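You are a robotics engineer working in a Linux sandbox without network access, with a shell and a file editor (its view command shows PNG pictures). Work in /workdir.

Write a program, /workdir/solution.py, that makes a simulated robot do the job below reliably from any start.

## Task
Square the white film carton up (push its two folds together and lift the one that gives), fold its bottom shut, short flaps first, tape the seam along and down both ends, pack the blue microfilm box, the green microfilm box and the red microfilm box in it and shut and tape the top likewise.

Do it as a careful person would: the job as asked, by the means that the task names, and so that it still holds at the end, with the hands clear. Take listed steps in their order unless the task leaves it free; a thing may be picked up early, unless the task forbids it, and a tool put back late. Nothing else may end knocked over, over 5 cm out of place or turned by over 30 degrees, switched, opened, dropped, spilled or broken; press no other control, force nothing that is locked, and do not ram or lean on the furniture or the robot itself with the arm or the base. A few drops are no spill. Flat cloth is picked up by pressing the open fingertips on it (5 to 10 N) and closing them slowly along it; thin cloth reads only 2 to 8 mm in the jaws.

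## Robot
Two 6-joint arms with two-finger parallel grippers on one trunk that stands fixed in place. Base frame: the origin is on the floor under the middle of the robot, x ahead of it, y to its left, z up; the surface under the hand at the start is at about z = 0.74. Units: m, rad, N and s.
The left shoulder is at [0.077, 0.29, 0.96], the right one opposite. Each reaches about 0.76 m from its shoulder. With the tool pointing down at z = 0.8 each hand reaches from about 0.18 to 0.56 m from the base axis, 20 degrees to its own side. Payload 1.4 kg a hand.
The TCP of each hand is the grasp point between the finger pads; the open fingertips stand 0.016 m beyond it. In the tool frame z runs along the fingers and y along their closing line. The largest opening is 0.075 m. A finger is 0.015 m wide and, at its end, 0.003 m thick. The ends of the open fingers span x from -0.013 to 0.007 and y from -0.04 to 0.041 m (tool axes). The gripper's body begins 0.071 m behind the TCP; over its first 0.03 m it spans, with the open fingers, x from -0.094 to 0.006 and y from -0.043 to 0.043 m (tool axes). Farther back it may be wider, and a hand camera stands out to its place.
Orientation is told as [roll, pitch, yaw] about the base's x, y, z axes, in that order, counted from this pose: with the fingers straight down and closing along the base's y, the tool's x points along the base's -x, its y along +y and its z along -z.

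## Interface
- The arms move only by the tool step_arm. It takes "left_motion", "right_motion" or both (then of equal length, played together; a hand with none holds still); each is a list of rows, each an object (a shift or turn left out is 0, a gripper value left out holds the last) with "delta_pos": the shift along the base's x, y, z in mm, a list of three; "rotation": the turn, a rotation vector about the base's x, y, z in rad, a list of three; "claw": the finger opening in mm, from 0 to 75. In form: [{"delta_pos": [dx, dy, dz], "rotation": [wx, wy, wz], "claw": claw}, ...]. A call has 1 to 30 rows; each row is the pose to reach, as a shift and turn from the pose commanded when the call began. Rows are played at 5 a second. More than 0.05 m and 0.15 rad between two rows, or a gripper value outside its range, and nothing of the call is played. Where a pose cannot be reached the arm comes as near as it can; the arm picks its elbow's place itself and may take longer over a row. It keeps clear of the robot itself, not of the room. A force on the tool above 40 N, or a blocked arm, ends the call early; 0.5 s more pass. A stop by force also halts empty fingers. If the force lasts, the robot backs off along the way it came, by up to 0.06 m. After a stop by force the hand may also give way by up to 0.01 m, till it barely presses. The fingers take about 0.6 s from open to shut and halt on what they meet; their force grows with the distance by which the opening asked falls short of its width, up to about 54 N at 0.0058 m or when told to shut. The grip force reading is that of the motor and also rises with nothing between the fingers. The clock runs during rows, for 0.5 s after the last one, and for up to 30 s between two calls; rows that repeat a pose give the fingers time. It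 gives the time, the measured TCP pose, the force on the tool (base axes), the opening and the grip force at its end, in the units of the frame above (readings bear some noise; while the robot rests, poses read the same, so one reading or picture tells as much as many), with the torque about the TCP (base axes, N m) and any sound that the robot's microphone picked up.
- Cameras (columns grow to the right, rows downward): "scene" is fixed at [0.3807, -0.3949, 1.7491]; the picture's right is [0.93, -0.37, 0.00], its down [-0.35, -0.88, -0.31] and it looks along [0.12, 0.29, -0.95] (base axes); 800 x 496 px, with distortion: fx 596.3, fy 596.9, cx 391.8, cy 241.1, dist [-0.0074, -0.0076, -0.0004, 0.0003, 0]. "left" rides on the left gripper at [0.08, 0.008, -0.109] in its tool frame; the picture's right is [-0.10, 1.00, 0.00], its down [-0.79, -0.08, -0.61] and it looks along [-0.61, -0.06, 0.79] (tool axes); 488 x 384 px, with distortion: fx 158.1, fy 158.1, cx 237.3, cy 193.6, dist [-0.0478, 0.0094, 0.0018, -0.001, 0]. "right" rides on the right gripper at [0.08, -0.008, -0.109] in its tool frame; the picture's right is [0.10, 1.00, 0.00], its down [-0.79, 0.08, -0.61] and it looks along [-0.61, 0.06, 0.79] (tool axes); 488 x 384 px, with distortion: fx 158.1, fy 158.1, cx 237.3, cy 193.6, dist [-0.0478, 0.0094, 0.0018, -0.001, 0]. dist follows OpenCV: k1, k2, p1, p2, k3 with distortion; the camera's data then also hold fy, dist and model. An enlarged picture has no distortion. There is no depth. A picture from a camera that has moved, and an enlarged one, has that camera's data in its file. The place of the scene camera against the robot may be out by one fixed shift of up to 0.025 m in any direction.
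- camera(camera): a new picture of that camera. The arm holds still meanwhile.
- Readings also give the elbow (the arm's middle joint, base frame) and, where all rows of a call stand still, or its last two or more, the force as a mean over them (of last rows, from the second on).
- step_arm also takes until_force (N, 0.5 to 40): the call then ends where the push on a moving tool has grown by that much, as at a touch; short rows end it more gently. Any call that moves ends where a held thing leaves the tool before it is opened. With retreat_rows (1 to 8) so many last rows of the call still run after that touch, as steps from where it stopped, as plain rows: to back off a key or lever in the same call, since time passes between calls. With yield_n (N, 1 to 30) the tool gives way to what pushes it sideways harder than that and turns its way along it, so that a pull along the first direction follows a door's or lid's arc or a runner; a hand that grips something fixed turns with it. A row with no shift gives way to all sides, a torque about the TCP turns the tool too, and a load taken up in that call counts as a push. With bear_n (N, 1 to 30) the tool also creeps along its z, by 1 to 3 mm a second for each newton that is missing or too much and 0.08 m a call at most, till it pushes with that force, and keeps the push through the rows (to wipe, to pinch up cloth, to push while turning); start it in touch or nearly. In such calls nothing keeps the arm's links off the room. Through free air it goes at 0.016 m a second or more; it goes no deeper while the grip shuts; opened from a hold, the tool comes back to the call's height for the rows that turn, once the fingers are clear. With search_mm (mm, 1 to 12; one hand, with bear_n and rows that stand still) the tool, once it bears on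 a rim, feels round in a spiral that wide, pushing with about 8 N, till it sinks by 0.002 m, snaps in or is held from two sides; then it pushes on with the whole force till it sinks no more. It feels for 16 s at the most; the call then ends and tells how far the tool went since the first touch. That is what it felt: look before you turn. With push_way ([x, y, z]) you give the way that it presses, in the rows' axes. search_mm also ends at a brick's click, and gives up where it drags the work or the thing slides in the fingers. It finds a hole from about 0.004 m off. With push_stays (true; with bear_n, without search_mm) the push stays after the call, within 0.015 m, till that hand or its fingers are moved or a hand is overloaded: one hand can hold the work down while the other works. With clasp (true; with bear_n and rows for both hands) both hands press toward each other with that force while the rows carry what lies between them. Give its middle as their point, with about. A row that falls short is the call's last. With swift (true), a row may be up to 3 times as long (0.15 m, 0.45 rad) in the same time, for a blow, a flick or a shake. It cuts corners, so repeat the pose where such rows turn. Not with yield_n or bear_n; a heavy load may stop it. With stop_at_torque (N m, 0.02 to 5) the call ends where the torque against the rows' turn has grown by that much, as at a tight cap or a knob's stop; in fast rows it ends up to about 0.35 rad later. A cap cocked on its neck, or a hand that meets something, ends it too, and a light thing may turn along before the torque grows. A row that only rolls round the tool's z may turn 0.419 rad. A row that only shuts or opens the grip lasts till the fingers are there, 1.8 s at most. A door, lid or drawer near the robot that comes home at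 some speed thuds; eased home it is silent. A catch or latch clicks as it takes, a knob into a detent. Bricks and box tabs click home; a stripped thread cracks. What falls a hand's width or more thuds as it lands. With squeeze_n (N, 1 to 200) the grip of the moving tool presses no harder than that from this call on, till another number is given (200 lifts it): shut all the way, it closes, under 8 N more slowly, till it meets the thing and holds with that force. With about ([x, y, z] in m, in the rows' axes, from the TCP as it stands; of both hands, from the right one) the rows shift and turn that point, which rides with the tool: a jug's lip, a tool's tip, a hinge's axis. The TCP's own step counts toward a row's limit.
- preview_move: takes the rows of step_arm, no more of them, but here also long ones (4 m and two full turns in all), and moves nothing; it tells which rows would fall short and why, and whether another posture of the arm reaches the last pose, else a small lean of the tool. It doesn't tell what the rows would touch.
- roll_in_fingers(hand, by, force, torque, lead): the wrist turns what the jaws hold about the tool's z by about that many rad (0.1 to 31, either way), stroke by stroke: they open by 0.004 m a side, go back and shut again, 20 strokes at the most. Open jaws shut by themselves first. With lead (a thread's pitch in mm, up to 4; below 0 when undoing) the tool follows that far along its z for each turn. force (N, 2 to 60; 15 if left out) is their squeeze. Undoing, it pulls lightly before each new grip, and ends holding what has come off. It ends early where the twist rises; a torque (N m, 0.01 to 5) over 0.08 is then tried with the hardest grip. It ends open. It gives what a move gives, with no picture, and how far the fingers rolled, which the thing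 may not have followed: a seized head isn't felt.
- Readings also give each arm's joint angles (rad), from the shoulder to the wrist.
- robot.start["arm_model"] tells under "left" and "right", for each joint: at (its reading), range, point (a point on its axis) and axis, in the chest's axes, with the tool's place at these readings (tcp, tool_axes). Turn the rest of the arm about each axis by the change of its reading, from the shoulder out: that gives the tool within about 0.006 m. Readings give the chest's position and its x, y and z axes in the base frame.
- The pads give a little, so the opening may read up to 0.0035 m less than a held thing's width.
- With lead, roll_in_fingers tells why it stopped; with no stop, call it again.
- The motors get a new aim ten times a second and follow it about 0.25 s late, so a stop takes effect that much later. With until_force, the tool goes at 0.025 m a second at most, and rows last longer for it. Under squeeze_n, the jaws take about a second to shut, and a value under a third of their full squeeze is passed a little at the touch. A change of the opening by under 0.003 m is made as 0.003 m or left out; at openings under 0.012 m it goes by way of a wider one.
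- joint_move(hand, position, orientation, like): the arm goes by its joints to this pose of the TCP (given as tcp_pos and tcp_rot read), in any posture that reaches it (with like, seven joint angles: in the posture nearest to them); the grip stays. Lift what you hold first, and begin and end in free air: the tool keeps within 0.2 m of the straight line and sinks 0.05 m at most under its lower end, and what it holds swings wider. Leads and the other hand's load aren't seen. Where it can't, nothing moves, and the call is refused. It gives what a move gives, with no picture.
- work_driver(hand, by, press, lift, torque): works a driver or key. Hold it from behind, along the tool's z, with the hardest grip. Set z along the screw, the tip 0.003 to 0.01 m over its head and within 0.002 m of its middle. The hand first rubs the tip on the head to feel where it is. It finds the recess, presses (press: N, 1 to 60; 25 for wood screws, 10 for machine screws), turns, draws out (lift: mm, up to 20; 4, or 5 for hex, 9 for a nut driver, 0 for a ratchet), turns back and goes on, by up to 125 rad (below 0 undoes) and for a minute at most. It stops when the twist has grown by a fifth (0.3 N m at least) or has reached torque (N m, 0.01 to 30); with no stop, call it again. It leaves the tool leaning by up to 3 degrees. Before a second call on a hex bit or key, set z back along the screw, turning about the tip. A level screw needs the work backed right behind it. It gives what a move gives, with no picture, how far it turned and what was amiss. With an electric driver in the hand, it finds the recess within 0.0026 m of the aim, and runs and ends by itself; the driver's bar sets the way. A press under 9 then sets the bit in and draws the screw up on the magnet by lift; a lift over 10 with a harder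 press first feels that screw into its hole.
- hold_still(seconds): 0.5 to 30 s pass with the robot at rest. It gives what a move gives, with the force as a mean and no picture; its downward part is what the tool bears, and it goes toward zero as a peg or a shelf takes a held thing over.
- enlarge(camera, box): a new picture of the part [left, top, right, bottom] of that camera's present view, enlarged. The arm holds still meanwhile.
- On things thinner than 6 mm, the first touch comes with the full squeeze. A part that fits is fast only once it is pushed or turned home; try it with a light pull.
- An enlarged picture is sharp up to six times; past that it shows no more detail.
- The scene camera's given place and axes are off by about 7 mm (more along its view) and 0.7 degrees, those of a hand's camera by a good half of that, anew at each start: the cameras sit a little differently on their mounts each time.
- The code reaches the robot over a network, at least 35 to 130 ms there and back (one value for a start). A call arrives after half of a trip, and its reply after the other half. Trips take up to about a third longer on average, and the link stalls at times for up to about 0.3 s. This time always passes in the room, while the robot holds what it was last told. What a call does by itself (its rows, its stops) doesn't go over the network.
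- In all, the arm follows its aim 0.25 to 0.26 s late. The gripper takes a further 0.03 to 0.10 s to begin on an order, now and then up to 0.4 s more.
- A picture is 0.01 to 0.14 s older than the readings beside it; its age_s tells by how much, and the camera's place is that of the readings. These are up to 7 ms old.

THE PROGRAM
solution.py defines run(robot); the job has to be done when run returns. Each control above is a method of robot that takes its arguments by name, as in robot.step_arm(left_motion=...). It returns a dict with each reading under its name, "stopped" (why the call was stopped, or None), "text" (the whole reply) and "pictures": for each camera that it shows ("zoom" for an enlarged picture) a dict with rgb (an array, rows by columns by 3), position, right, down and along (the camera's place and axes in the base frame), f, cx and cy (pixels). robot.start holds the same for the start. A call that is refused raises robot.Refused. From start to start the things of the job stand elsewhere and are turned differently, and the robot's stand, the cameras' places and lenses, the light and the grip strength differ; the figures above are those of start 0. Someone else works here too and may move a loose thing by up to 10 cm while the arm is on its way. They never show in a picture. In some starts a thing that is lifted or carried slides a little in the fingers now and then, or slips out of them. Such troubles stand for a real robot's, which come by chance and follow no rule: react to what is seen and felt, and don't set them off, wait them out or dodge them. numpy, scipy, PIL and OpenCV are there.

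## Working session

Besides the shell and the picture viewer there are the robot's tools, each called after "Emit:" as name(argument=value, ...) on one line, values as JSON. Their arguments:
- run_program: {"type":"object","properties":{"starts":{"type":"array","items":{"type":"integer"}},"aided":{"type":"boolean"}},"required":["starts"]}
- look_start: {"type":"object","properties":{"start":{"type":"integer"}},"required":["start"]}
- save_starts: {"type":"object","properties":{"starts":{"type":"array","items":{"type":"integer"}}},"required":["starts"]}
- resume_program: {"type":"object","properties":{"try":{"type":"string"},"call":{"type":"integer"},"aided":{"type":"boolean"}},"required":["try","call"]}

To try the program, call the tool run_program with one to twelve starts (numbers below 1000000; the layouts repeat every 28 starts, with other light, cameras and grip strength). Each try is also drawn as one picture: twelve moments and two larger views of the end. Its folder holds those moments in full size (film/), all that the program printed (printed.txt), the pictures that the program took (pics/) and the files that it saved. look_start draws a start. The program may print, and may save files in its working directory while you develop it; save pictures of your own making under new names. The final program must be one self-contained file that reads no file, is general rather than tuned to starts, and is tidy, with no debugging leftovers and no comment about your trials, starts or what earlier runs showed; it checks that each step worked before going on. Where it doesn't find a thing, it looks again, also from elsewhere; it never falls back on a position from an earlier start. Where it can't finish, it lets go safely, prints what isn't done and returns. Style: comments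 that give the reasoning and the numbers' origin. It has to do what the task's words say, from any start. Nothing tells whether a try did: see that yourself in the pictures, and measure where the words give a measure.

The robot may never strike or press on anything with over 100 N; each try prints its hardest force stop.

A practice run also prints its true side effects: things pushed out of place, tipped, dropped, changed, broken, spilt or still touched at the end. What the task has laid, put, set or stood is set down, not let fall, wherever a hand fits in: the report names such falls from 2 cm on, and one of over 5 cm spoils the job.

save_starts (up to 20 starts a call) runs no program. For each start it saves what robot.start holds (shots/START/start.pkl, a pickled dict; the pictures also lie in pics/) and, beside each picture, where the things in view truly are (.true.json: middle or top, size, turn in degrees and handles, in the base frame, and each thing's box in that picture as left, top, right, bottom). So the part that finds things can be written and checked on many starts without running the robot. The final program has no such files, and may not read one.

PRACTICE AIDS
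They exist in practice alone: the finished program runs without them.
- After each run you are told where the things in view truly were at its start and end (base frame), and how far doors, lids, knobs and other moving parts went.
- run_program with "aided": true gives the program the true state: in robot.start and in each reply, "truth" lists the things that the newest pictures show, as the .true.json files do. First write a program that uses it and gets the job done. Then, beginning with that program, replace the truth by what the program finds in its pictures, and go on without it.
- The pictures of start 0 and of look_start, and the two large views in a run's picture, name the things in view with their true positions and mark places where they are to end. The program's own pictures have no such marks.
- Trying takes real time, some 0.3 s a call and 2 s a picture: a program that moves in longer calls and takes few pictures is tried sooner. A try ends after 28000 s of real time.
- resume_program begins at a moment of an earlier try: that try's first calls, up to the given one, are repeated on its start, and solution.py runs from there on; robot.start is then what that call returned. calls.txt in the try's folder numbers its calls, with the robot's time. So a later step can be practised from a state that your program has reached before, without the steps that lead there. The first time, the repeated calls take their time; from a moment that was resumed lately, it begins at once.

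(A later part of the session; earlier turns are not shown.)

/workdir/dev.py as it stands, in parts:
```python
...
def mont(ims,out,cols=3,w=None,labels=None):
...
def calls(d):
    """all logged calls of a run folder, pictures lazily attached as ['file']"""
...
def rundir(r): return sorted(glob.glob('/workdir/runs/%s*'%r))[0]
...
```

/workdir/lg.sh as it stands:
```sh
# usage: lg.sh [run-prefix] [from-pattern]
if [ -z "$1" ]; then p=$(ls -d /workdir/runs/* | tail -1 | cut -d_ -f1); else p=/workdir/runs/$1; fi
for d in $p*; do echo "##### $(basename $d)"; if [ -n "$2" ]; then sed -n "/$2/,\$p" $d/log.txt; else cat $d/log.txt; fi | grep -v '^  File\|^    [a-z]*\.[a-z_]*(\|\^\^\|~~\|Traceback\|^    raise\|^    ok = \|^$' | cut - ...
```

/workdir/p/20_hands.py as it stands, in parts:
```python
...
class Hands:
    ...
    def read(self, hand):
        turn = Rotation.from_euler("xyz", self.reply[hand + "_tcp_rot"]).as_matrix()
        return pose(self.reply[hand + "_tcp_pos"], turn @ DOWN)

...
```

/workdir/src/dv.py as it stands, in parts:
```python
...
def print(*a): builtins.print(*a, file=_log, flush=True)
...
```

```bash
cd /workdir && cat d/spy.py; cat ed.py; sh lg.sh 087_start2 "== 7" | tail -40
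```

```text
# ================================================================ development harness (not part of the final file)
import builtins, pickle, base64, zlib, traceback, time as _time
np.set_printoptions(precision=3, suppress=True, linewidth=220)
_log = open('log.txt', 'w')
def log(*a): builtins.print(*a, file=_log, flush=True)
class Spy:
    def __init__(s, robot):
        s.r = robot; s.Refused = robot.Refused; s.start = robot.start; s.truth = {}; s.tag = ''; s.f = open('calls.pkl', 'wb'); s.job = None; s.t = robot.start['time_s']
        s.note('start', {}, robot.start)
        pickle.dump({**{k: v for k, v in robot.start.items() if k not in ('pictures', 'text', 'truth')}, 'pictures': {'scene': {'position': robot.start['pictures']['scene']['position']}}}, open('start.pk', 'wb'))
    def note(s, name, kw, r):
        s.t = r.get('time_s', s.t)
        for t in r.get('truth', []): s.truth[t['name'].replace('white film ', '')] = t
        q = {k: v for k, v in r.items() if k not in ('pictures', 'text')}
        q['pictures'] = {c: {k: v for k, v in p.items() if k != 'rgb'} for c, p in r.get('pictures', {}).items()}
        b = s.job.snapshot() if s.job is not None and name in ('camera', 'enlarge') else None
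        pickle.dump(dict(name=name, kw={k: v for k, v in kw.items() if 'motion' not in k}, t=s.t, reply=q, tag=s.tag, belief=b), s.f); s.f.flush()
        for l in r.get('text', '').split('\n'):
            if 'reach' in l or 'short' in l: log('      %.1f' % s.t, l[:400])
            if 'heard' in l: log('      %.1f' % s.t, l[:100])
        if r.get('stopped'): log('      %.1f STOP' % s.t, r['stopped'][:150])
    def dev_gun(s, G, top):
        t = s.truth.get('red tape gun')
        if t: log('    gun true-believed', app(inv(top), t['centre']) - app(inv(top), G[:3, 3]), t)
    def __getattr__(s, name):
        def f(**kw):
            r = getattr(s.r, name)(**kw); s.note(name, kw, r); return r
        return f
def snapshot(job):
    def plain(v): return ('Carton', vars(v).copy()) if isinstance(v, Carton) else v
    return pickle.dumps({k: plain(v) for k, v in vars(job).items() if k not in ('robot', 'arm', 'model', 'reply') and not k.startswith('_')} | {'zeros': {h: job.model[h].at - job.arm[h].at for h in HANDS}})
def restore(job, blob):
    for k, v in pickle.loads(blob).items(): setattr(job, k, Carton(**v[1]) if isinstance(v, tuple) and len(v) == 2 and isinstance(v[0], str) and v[0] == 'Carton' else v)
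    for h in HANDS: job.arm[h].at = job.model[h].at - job.zeros[h]
    del job.zeros
Hands.snapshot = snapshot
def dev_roller(g):
    r = g.hands.robot
    if not OPT.get('true'): return ''
    r.camera(camera='scene'); T = r.truth; t = T['red tape gun']; I = T['carton inside']
    C = flat_pose(*I['top'][:2], wrap(rad(I['yaw'] + 90), np.pi), g.top[2, 3])
    G = g.hands.at('right') @ inv(TAPING_GRIP)
    x = unit(app(inv(G), t['centre']) - app(inv(G), t['handles'][0])); h = unit([0.0905, 0.017, 0])
    R = cv2.Rodrigues(np.cross(h, x))[0]
    return 'TRUE %s carton %s %.0f' % ((1e3 * app(inv(C), t['centre'] + G[:3, :3] @ R @ ROLLER)).round(), (1e3 * (inv(g.top) @ C)[:2, 3]).round(), np.degrees(yaw_of(inv(g.top) @ C)))
def dev_calibration(job, S, x):
    fix, sheet, z, m = S.unpack(x); o, t = S.misfits(x); eye = S.scene.T[:3, 3]
    log('    eye', (1e3 * (app(fix, eye) - eye)).round(), np.degrees(rotvec(fix[:3, :3])).round(1), 'rim', round(np.median(np.abs(np.concatenate(o))), 2), sum((np.abs(a) < 1.5).sum() for a in o))
    for h in HANDS: log('    ', h, np.degrees(z[h]).round(1), (1e3 * m[h][:3, 3]).round(), 'tips', [round(float(np.hypot(*a)), 1) for (at, _), a in zip(S.tips, t) if at[0] == h])
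def sub(f,a,b):
    import glob
    f=glob.glob('/workdir/p/%s*'%f)[0] if len(f)==2 else f
    s=open(f).read(); assert a in s,(f,a); open(f,'w').write(s.replace(a,b))
def between(f,a,b,new):
    import glob
    f=glob.glob('/workdir/p/%s*'%f)[0] if len(f)==2 else f
    s=open(f).read(); i=s.index(a); j=s.index(b,i) if b else len(s); open(f,'w').write(s[:i]+new+s[j:])
##### 087_start2
== 7 folding the bottom shut t=385 cpu=26
    check 0.009 0.0 268
    carton [ 0.438 -0.156  0.032] 90.0 True 0.64 0.05
    check 0.0 0.0 0
    carton [ 0.442 -0.158  0.052] 90.0 True 0.69 0.07
    check 0.001 0.0 27
    flap 0.003
    anchor [ 0.03  -0.079  0.001]
    flap 0.0026
    holder [0.003 0.089 0.003]
    carton [ 0.441 -0.155  0.022] 90.0 True 0.78 0.0
    holder [-0.001  0.088  0.001]
    C [0.351, -0.156, 0.884] yaw -90.0 tilt 90 bab=90 bat=3 frb=90 leb=90 lew=89 rib=90 | b [0.426, 0.342, 0.789] 87 | g [0.51, 0.346, 0.789] 88 | r [0.339, 0.348, 0.789] -92 | G [0.359, -0.675, 0.769] 28
== 8 taping the bottom t=529 cpu=29
    take gun [ 0.36  -0.67   0.524] [ 0.363 -0.669  0.553]
    width 0.0218
    check 0.001 0.0 15
      roller [ -4. -70.  31.] [0. 0. 0.]  
      roller [ -4. -69.  25.] [0. 0. 0.]  
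      roller [ -4. -70.  21.] [0. 0. 0.]  
      roller [ -4. -71.  16.] [0. 0. 0.]  
      roller [  1. -69.  15.] [0. 0. 0.]  
      roller [  5. -68.  15.] [0. 0. 0.]  
    felt TRUE [  2. -65.  15.] carton [-3. -1.] -1
      roller [ -2. -70.  40.] [ 0.  0. -1.]  
      563.7 STOP stopped in row 22 (right hand): the held thing left the tool; the commanded pose is now the measured one
<run_path>.Failed: a move was cut short: stopped in row 22 (right hand): the held thing left the tool; the commanded pose is now the measured one
    C [0.354, -0.161, 0.884] yaw -90.0 tilt 90 bab=87 bat=3 frb=87 leb=90 lew=89 rib=90 | b [0.426, 0.342, 0.789] 87 | g [0.51, 0.346, 0.789] 88 | r [0.339, 0.348, 0.789] -92 | G [0.433, -0.239, 1.129] -85 TILT 91
```

```bash
cd /workdir && cat rd.py ov.py dev.py dry.py; ls runs | tail -8; ls runs/087_start2*
```

```text
exec(open('dev.py').read())
C=[c for c in calls(rundir(sys.argv[1])) if sys.argv[2] in c['tag']]
for c in C[int(sys.argv[3]):int(sys.argv[4])]:
    r=c['reply']; t=c['truth']
    print('%.1f'%c['t'],c['name'][:4],*[(app(tool(r,h),TIP)*1e3).round().astype(int) for h in HANDS],*[np.round(r[h+'_ft_force']).astype(int) for h in HANDS], round(r['left_width']*1e3), (c['file'][-13:-4],t['carton']['centre'],t['carton']['yaw'],t['carton']['tilt'],' '.join('%s=%.0f'%(n.split()[1][:2]+n.split()[2][0],v['now']) for n,v in t.items() if 'now' in v and abs(v['now'])>3)) if c['name']=='camera' else '')
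# ov.py run tag [cols] [w] [idx...] : the pictures of a step; env O=1 draws the believed carton
exec(open('dev.py').read())
a=sys.argv[1:]; P=pics(a[0],a[1]); idx=[int(x) for x in a[4:]] or range(len(P))
print([(i,os.path.basename(c['file'])[:-4]) for i,c in enumerate(P)])
ims=[overlay(P[i]) if os.environ.get('O') else loadpic(P[i]['file'])['rgb'] for i in idx]
if os.environ.get('B'):
    l,t,r,b=map(int,os.environ['B'].split(',')); ims=[im[t:b,l:r] if im.shape[1]==800 else im for im in ims]
mont(ims,'a.jpg',int(a[2]) if a[2:] else 2,int(a[3]) if a[3:] else 700,[os.path.basename(P[i]['file'])[:-4] for i in idx])
import json,pickle,glob,os,sys,time,itertools
from PIL import Image
for f in sorted(glob.glob('/workdir/p/*.py')): exec(compile(open(f).read(),f,'exec'))
if os.path.exists('/workdir/v/a.jpg'): os.remove('/workdir/v/a.jpg')
np.set_printoptions(precision=3, suppress=True, linewidth=220)
def loadpic(path):
    path=path.replace('.png','')
    p=json.load(open(path+'.json')); p['rgb']=np.array(Image.open(path+'.png').convert('RGB')); return p
def start(s): return pickle.load(open(f'/workdir/shots/{s}/start.pkl','rb'))
def last(n=0): return sorted(glob.glob('/workdir/runs/*'),key=os.path.getmtime)[-1-n]
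def mont(ims,out,cols=3,w=None,labels=None):
    ims=[np.array(Image.open(i).convert('RGB')) if isinstance(i,str) else i for i in ims]
    w=w or ims[0].shape[1]
    ims=[cv2.resize(i,(w,int(i.shape[0]*w/i.shape[1])),interpolation=cv2.INTER_AREA if w<i.shape[1] else cv2.INTER_CUBIC) for i in ims]
    h=max(i.shape[0] for i in ims); R=(len(ims)+cols-1)//cols
    W=np.zeros((R*h,cols*w,3),np.uint8)
    for k,i in enumerate(ims):
        if i.ndim==2: i=np.dstack([i]*3)
        i=i.copy()
        if labels: cv2.putText(i,str(labels[k]),(3,14),0,0.5,(255,255,0),1)
        W[k//cols*h:k//cols*h+i.shape[0],k%cols*w:k%cols*w+w]=i
    Image.fromarray(W).save('/workdir/v/'+out,quality=90)
S6=start(6); A={h:Arm(S6,h) for h in HANDS}
def calls(d):
    """all logged calls of a run folder, pictures lazily attached as ['file']"""
    f=open(d+'/calls.pkl','rb'); L=[]
    try:
        while 1: L.append(pickle.load(f))
    except Exception: pass
    F=sorted([p for p in glob.glob(d+'/pics/*.png') if int(os.path.basename(p).split('_')[0])],key=lambda p:int(os.path.basename(p).split('_')[0]))
    C=[c for c in L if c['name'] in ('camera','enlarge')]
    for c,p in zip(C[::-1],F[::-1]): c['file']=p
    T={}; R={}
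    for c in L:
        R={**R,**c['reply']}; c['reply']={**R,'truth':c['reply'].get('truth',[])}
        T=dict(T); T.update({t['name'].replace('white film ',''):t for t in c['reply'].get('truth',[])}); c['truth']=T
    return L
def tool(r,h): return pose(r[h+'_tcp_pos'],Rotation.from_euler('xyz',r[h+'_tcp_rot']).as_matrix()@DOWN)
def undist(p): return cv2.undistort(p['rgb'],np.array([[p['f'],0,p['cx']],[0,p.get('fy',p['f']),p['cy']],[0,0,1]]),np.array(p.get('dist',np.zeros(5)),float))
def draw(im,v,parts,col=(255,255,0),k=1):
    for q in parts: cv2.polylines(im,[cv2.convexHull(np.int32(16*((np.clip(v.px(q),-2000,2000)+0.5)*k-0.5)))],True,col,1,cv2.LINE_AA,4)
    return im
PAL={'table':(60,110,160),'white':(255,255,255),'blue':(0,0,255),'green':(0,255,0),'red':(255,0,0),'orange':(255,160,0)}
def classes(v):
    im=np.zeros(v.shape+(3,),np.uint8)
    for n,c in PAL.items(): im[v.colour[n]]=c
    im[~v.open]//=2
    return im
def log(*a): print(*a)
def job_at(c,s=6):
    class R: pass
    r=R(); r.start=pickle.load(open(c['file'].split('/pics')[0]+'/start.pk','rb')) if 'file' in c else start(s); b=Job(r); b.reply=c['reply']
    for k,v in pickle.loads(c['belief']).items(): setattr(b,k,Carton(**v[1]) if isinstance(v,tuple) and len(v)==2 and isinstance(v[0],str) and v[0]=='Carton' else v)
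    if hasattr(b,'zeros'):
        for h in HANDS: b.arm[h].at=b.model[h].at-b.zeros[h]
    return b
def rundir(r): return sorted(glob.glob('/workdir/runs/%s*'%r))[0]
def pics(r,tag=''): return [c for c in calls(rundir(r)) if 'file' in c and tag in c['tag']]
def view_at(c):
    b=job_at(c); p=loadpic(c['file']); cam=c['file'].split('_')[-1][:-4]
    if not isinstance(b.fix,dict): return b,p,View(p,b.fix if cam=='scene' else np.eye(4),b.bare)
    return b,p,View(p,b.fix[cam] if cam=='scene' else b.at(cam)@b.fix[cam]@inv(b.read(cam)),b.bare)
def overlay(c):
    b,p,v=view_at(c); im=undist(p)
    if b.carton is not None: draw(im,v,carton_parts(b.carton),(255,0,0))
    return im
def true_roller(c):
    b=job_at(c); T=c['truth']; t=T['red tape gun']; I=T['carton inside']; top=b.carton.top()
    C=flat_pose(*I['top'][:2],wrap(rad(I['yaw']+90),np.pi),top[2,3])
    G=b.at('right')@inv(TAPING_GRIP)
    x=unit(app(inv(G),t['centre'])-app(inv(G),t['handles'][0])); R=cv2.Rodrigues(np.cross(unit([0.0905,0.017,0]),x))[0]
    return dict(true=1e3*app(inv(C),t['centre']+G[:3,:3]@R@ROLLER),read=1e3*app(inv(top)@G,ROLLER),centre=1e3*app(inv(G),t['centre']),handle=1e3*app(inv(G),t['handles'][0]),carton=1e3*(inv(top)@C)[:2,3],yaw=np.degrees(yaw_of(inv(top)@C)))
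# kinematic dry run with perfect perception: reach, clearance and planning for given layouts
exec(open('dev.py').read())
VERB=os.environ.get('V')
def log(*a):
    if VERB: print(*a)
class Refused(Exception): pass
class Fake:
    Refused=Refused
    def __init__(s,st):
        s.start=st; s.r={k:v for k,v in st.items() if k not in('pictures',)}; s.r.update(stopped=None,text=''); s.cmd={h:tool(st,h) for h in HANDS}; s.t=0; s.reset()
    def reset(s): s.m={h:(99,None) for h in HANDS}; s.g={}; s.aa=9
    def dev_gun(s,*a): pass
    def camera(s,**k): pass
    def hold_still(s,seconds): s.t+=seconds; return s.r
    def step_arm(s,**k):
        j=s.job; room=j.room(); M={h:k[h+'_motion'] for h in HANDS if h+'_motion' in k}; base=dict(s.cmd); s.r=dict(s.r)
        for i in range(len(next(iter(M.values())))):
            s.t+=0.2
            for h,rows in M.items():
                w=rows[i]; T=pose(base[h][:3,3]+np.array(w['delta_pos'])/1e3,cv2.Rodrigues(np.array(w['rotation']))[0]@base[h][:3,:3])
                d,a=apart(T,s.cmd[h]); assert d<0.05 and a<0.15,(d,a)
                s.cmd[h]=T; q=A[h].ik(T,-0.5)
                if q is None: raise Failed('unreachable %s %s'%(h,T[:3,3]))
                mm=np.minimum(q-A[h].lo,A[h].hi-q); s.m[h]=min(s.m[h],(round(np.degrees(mm.min())),int(mm.argmin())+1))
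                if 'claw' in w: s.r[h+'_width']=max(w['claw']/1e3,getattr(j,'_w',0) if 'squeeze_n' in k else 0)
                s.r[h+'_tcp_pos']=T[:3,3]; s.r[h+'_tcp_rot']=Rotation.from_matrix(T[:3,:3]@DOWN).as_euler('xyz'); s.r[h+'_joint angles']=np.insert(q,2,0)
                B=A[h].balls(q,gripper_balls(s.r[h+'_width'])); n=len(gripper_balls(0))
                keep=np.r_[gripper_balls(0)[:,2]<-0.06,np.ones(len(B)-n,bool)]
                for nme,g in zip(room.names,room.gaps(B[keep])): key=h[0]+':'+nme.split()[0]; s.g[key]=min(s.g.get(key,9),g)
            Bs=[A[h].balls(np.array(s.r[h+'_joint angles'])[JOINTS],gripper_balls(0.02)) for h in HANDS]; s.aa=min(s.aa,ball_gap(*Bs))
        s.t+=0.5; s.r['heard']=''; return s.r
class Dry(Job):
    def view(s,camera='scene'): return s
    def calibrate(s): pass
    def find_carton(s,*shapes,hands=HANDS):
        if shapes: s.carton=shapes[0]
        s.step_aside(np.vstack(carton_parts(s.carton)),hands)
    def check_carton(s): pass
    def check_boxes(s,v): pass
    def survey(s): s.step_aside()
    def take(s,name,choose): s._w=KINDS[name].width; Job.take(s,name,choose); s._w=0
    def catch_up(s,e): pass
    def grip_flaps(s,*h): s.go(claw=dict.fromkeys(h,0.003))
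    def pushing(s,hand,T,*a):
        P=Job.pushing(s,hand,T,*a); s.__dict__.setdefault('_c',[]).append((P,T)); s._c=s._c[-60:]; return P
    def at(s,hand):
        X=Job.at(s,hand)
        for P,T in s.__dict__.get('_c',[])[::-1]:
            if np.allclose(P,X,atol=1e-6): return T
        return X
    def check_tape(s): pass
    def measure_gun(s,*a): return 0.0
def _feel(s,point,out,aside=np.zeros(3),start=0.016):
    for l in (start,-0.01): s.lead(s.hands.pushing('right',s.tool(point,aside+out*l)))
def _lay(s,points,out,total):
    if total==5: points=points[:4]
    if total==15: points=[p for p in points if p[0]<0.115]
    for p in points: s.lead(s.aim(p,out,0,ROLLER_FORCE))
    return points[-1] if total!=18 else points[5]
Taper.feel=_feel; Taper.lay=_lay
def dev_roller(s): return ''
def spot(view,name,near=None): return near
LAY=pickle.load(open(os.environ.get('L','layouts0.pkl'),'rb'))
def dry(n,first=0,last=99,quiet=False):
    L=LAY[n]; r=Fake(start(n)); j=Dry(r); r.job=j; j.calibrated=True; j.front,j.left_edge=float(os.environ.get('E',L['front'])),L['left']; j.leaflet=L['leaflet']; j.carton=Carton(L['carton'],square=FLAT); j.loose=dict(L['loose'])
    for k,(name,step) in enumerate(j.steps()):
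        if k>last: break
        r.reset(); t=time.time(); err=''
        try: step()
        except Failed as e: err='FAILED '+str(e)
        g={k:round(v*1e3) for k,v in r.g.items() if v<0.012}
        if k>=first and (not quiet or err or g or min(m[0] for m in r.m.values())<3): print(n,k,name[:22],'t=%.0f cpu=%.1f'%(r.t,time.time()-t),*[r.m[h] for h in HANDS],'arms %.0f'%(r.aa*1e3),g,err)
        if err: return j
    return j
if __name__=='__main__':
    for n in sys.argv[1].split(',') if sys.argv[1]!='all' else sorted(LAY): dry(int(n),*map(int,sys.argv[2:]),quiet=bool(os.environ.get('Q')))
086_start1
086_start2
086_start5
086_start6
087_start1
087_start2
087_start5
087_start6
calls.pkl
calls.txt
film
film.png
log.txt
pics
printed.txt
solution.py
start.pk
steps.pkl
```

```bash
cd /workdir && cat runs/087_start2/printed.txt; tail -22 runs/087_start2/calls.txt | cut -c1-200; python3 rd.py 087_start2 taping 0 40; grep -l "left the tool" runs/*/log.txt | wc -l; grep "left the tool" runs/*/log.txt | cut -c1-150 | tail -30
```

```text
FAIL 8 taping the bottom <run_path>.Failed: a move was cut short: stopped in row 22 (right hand): the held thing left the tool; the commanded pose is now the measured one
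224 528.8 s camera
225 533.4 s step_arm
226 533.5 s camera
227 535.9 s step_arm
228 537.5 s step_arm
229 538.5 s hold_still
230 540.3 s step_arm
231 547.1 s step_arm
232 548.2 s step_arm
233 548.2 s camera
234 550.0 s step_arm
235 551.0 s step_arm
236 552.2 s step_arm
237 553.4 s step_arm
238 554.6 s step_arm
239 555.8 s step_arm
240 555.9 s camera
241 558.1 s step_arm
242 563.7 s step_arm
243 563.8 s camera
244 563.9 s camera
245 564.0 s camera
533.4 step [437 -83 953] [ 318 -709  808] [-3  4 15] [-5  8  0] 50 
533.4 came [437 -83 953] [ 318 -709  808] [-3  4 15] [-5  8  0] 50 ('251_right', [0.351, -0.156, 0.884], -90.0, 90, 'leb=90 frb=90 lew=89 bab=90 baw=91 bat=3 rib=90 riw=89')
535.9 step [437 -83 953] [ 323 -709  744] [-1  3 15] [-2  4  0] 50 
537.5 step [437 -83 953] [ 324 -710  744] [-2  2 16] [ 2 -4  1] 50 
538.5 hold [437 -83 953] [ 324 -710  744] [-2  3 14] [ 3 -4  1] 50 
540.3 step [437 -83 953] [ 323 -710  772] [-2  3 16] [ 0 -1 -6] 50 
547.1 step [437 -83 953] [ 486 -246 1175] [-1  2 15] [ 2 -1 -1] 50 
548.2 step [437 -83 953] [ 466 -210 1180] [-1  2 16] [4 2 0] 50 
548.2 came [437 -83 953] [ 466 -210 1180] [-1  2 16] [4 2 0] 50 ('258_scene', [0.351, -0.157, 0.884], -90.0, 90, 'leb=90 frb=90 lew=89 bab=90 baw=91 bat=3 rib=90 riw=89')
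550.0 step [437 -83 953] [ 465 -212 1161] [-1  2 16] [ 1  2 -3] 50 
551.0 step [437 -83 953] [ 465 -211 1156] [-1  2 16] [ 1  2 -3] 50 
552.2 step [437 -83 953] [ 465 -211 1151] [-2  3 16] [ 1  0 -3] 50 
553.4 step [437 -83 953] [ 465 -213 1146] [-2  2 16] [ 2  0 -2] 50 
554.6 step [437 -83 953] [ 466 -212 1146] [-2  2 16] [ 0  0 -2] 50 
555.8 step [438 -83 953] [ 467 -213 1146] [-1  3 16] [0 0 1] 50 
555.8 came [438 -83 953] [ 467 -213 1146] [-1  3 16] [0 0 1] 50 ('265_scene', [0.351, -0.157, 0.884], -90.0, 90, 'leb=90 frb=90 lew=89 bab=90 baw=91 bat=3 rib=90 riw=89')
558.1 step [438 -83 953] [ 466 -212 1170] [-1  3 15] [-2 -2 -5] 50 
563.7 step [442 -89 961] [ 466 -416 1118] [-2  2  4] [0 0 0] 50 
563.7 came [442 -89 961] [ 466 -416 1118] [-2  2  4] [0 0 0] 50 ('268_scene', [0.354, -0.161, 0.884], -90.0, 90, 'leb=90 frb=87 lew=89 bab=87 baw=91 bat=3 rib=90 riw=89')
563.7 came [442 -89 961] [ 466 -416 1118] [-2  2  4] [0 0 0] 50 ('/269_left', [0.354, -0.161, 0.884], -90.0, 90, 'leb=90 frb=87 lew=89 bab=87 baw=91 bat=3 rib=90 riw=89')
563.7 came [442 -89 961] [ 466 -416 1118] [-2  2  4] [0 0 0] 50 ('270_right', [0.354, -0.161, 0.884], -90.0, 90, 'leb=90 frb=87 lew=89 bab=87 baw=91 bat=3 rib=90 riw=89')
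2
runs/035_start27/log.txt:STOP stopped in row 5 (right hand): the held thing left the tool; the commanded pose is now the measured one []
runs/087_start2/log.txt:      563.7 STOP stopped in row 22 (right hand): the held thing left the tool; the commanded pose is now the measured one
runs/087_start2/log.txt:<run_path>.Failed: a move was cut short: stopped in row 22 (right hand): the held thing left the tool; the commanded pose is n
```

View /workdir/runs/087_start2/film.png

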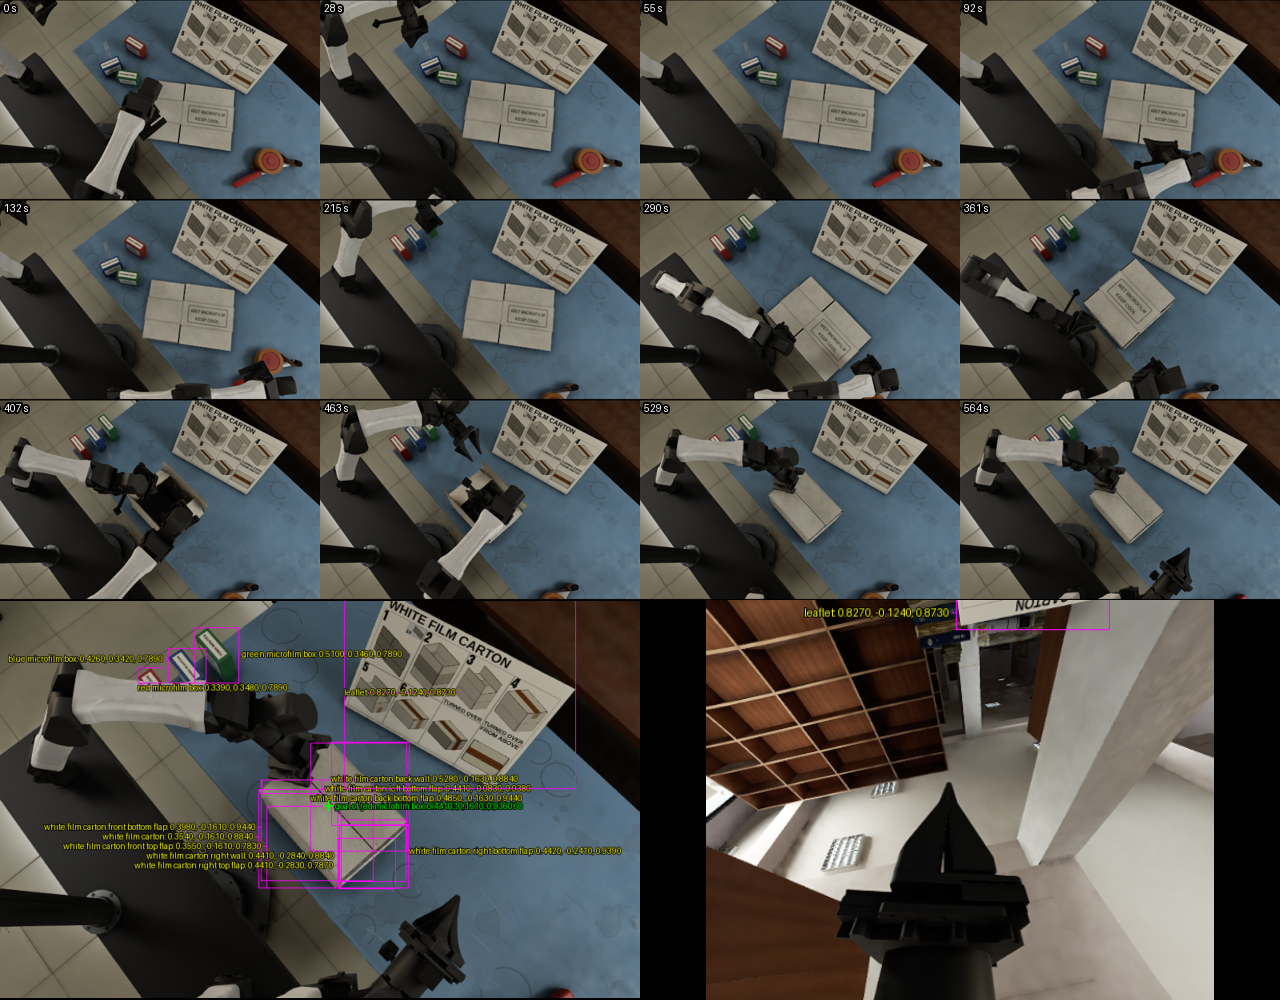

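```bash
cd /workdir && python3 - <<'E'
exec(open('dev.py').read())
C=[c for c in calls(rundir('087_start2')) if 'taping' in c['tag']]
for c in C[2:]:
    r=c['reply']; print(round(c['t'],1),c['name'],r['right_width'],r['right_finger_force'],r['right_ft_torque'],r.get('heard'), [ (t['name'],t['centre'],t['yaw'],t['tilt'],t.get('handles')) for t in r['truth'] if 'gun' in t['name']])
mont(['runs/087_start2/pics/265_scene.png','runs/087_start2/pics/268_scene.png','runs/087_start2/pics/270_right.png','runs/087_start2/pics/269_left.png'],'a.jpg',2,700)
E
```

```text
535.9 step_arm 0.0723 0.0 [-0.03, -0.02, 0.01] None [('red tape gun', [0.359, -0.675, 0.769], 28.0, 0, [[0.284, -0.734, 0.769]])]
537.5 step_arm 0.0218 54.0 [0.14, 0.11, -0.04] None [('red tape gun', [0.359, -0.675, 0.769], 29.0, 0, [[0.285, -0.736, 0.769]])]
538.5 hold_still 0.0218 54.1 [0.13, 0.09, -0.07] None [('red tape gun', [0.359, -0.675, 0.769], 29.0, 0, [[0.285, -0.736, 0.769]])]
540.3 step_arm 0.0218 53.6 [-0.24, 0.22, 0.0] None [('red tape gun', [0.358, -0.675, 0.795], 29.0, 1, [[0.285, -0.736, 0.796]])]
547.1 step_arm 0.0218 54.4 [0.15, 0.06, 0.03] None [('red tape gun', [0.45, -0.267, 1.134], -114.0, 87, [[0.456, -0.236, 1.224]])]
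548.2 step_arm 0.0218 54.5 [0.16, 0.06, -0.02] None [('red tape gun', [0.434, -0.237, 1.139], -86.0, 91, [[0.432, -0.198, 1.226]])]
548.2 camera 0.0218 54.5 [0.16, 0.06, -0.02] None [('red tape gun', [0.434, -0.237, 1.139], -86.0, 91, [[0.432, -0.198, 1.225]])]
550.0 step_arm 0.0218 53.8 [0.15, -0.01, -0.02] None [('red tape gun', [0.432, -0.238, 1.121], -87.0, 90, [[0.431, -0.199, 1.208]])]
551.0 step_arm 0.0218 54.4 [0.11, 0.01, -0.01] None [('red tape gun', [0.433, -0.238, 1.115], -87.0, 90, [[0.431, -0.199, 1.202]])]
552.2 step_arm 0.0218 53.9 [0.15, -0.02, 0.01] None [('red tape gun', [0.433, -0.238, 1.111], -87.0, 90, [[0.431, -0.199, 1.198]])]
553.4 step_arm 0.0218 54.1 [0.18, 0.01, -0.03] None [('red tape gun', [0.432, -0.239, 1.106], -87.0, 90, [[0.431, -0.2, 1.192]])]
554.6 step_arm 0.0218 53.6 [0.1, 0.1, -0.03] None [('red tape gun', [0.434, -0.239, 1.105], -83.0, 91, [[0.431, -0.2, 1.192]])]
555.8 step_arm 0.0218 54.2 [0.1, 0.21, -0.06] None [('red tape gun', [0.435, -0.238, 1.105], -78.0, 93, [[0.431, -0.2, 1.192]])]
555.8 camera 0.0218 54.2 [0.1, 0.21, -0.06] None [('red tape gun', [0.435, -0.238, 1.105], -78.0, 93, [[0.431, -0.2, 1.192]])]
558.1 step_arm 0.0218 54.0 [0.16, -0.08, 0.01] None [('red tape gun', [0.433, -0.239, 1.129], -85.0, 91, [[0.431, -0.2, 1.216]])]
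563.7 step_arm 0.0 38.7 [-0.02, 0.0, 0.0] None []
563.7 camera 0.0 38.7 [-0.02, 0.0, 0.0] None []
563.7 camera 0.0 38.7 [-0.02, 0.0, 0.0] None []
563.7 camera 0.0 38.7 [-0.02, 0.0, 0.0] None []
```

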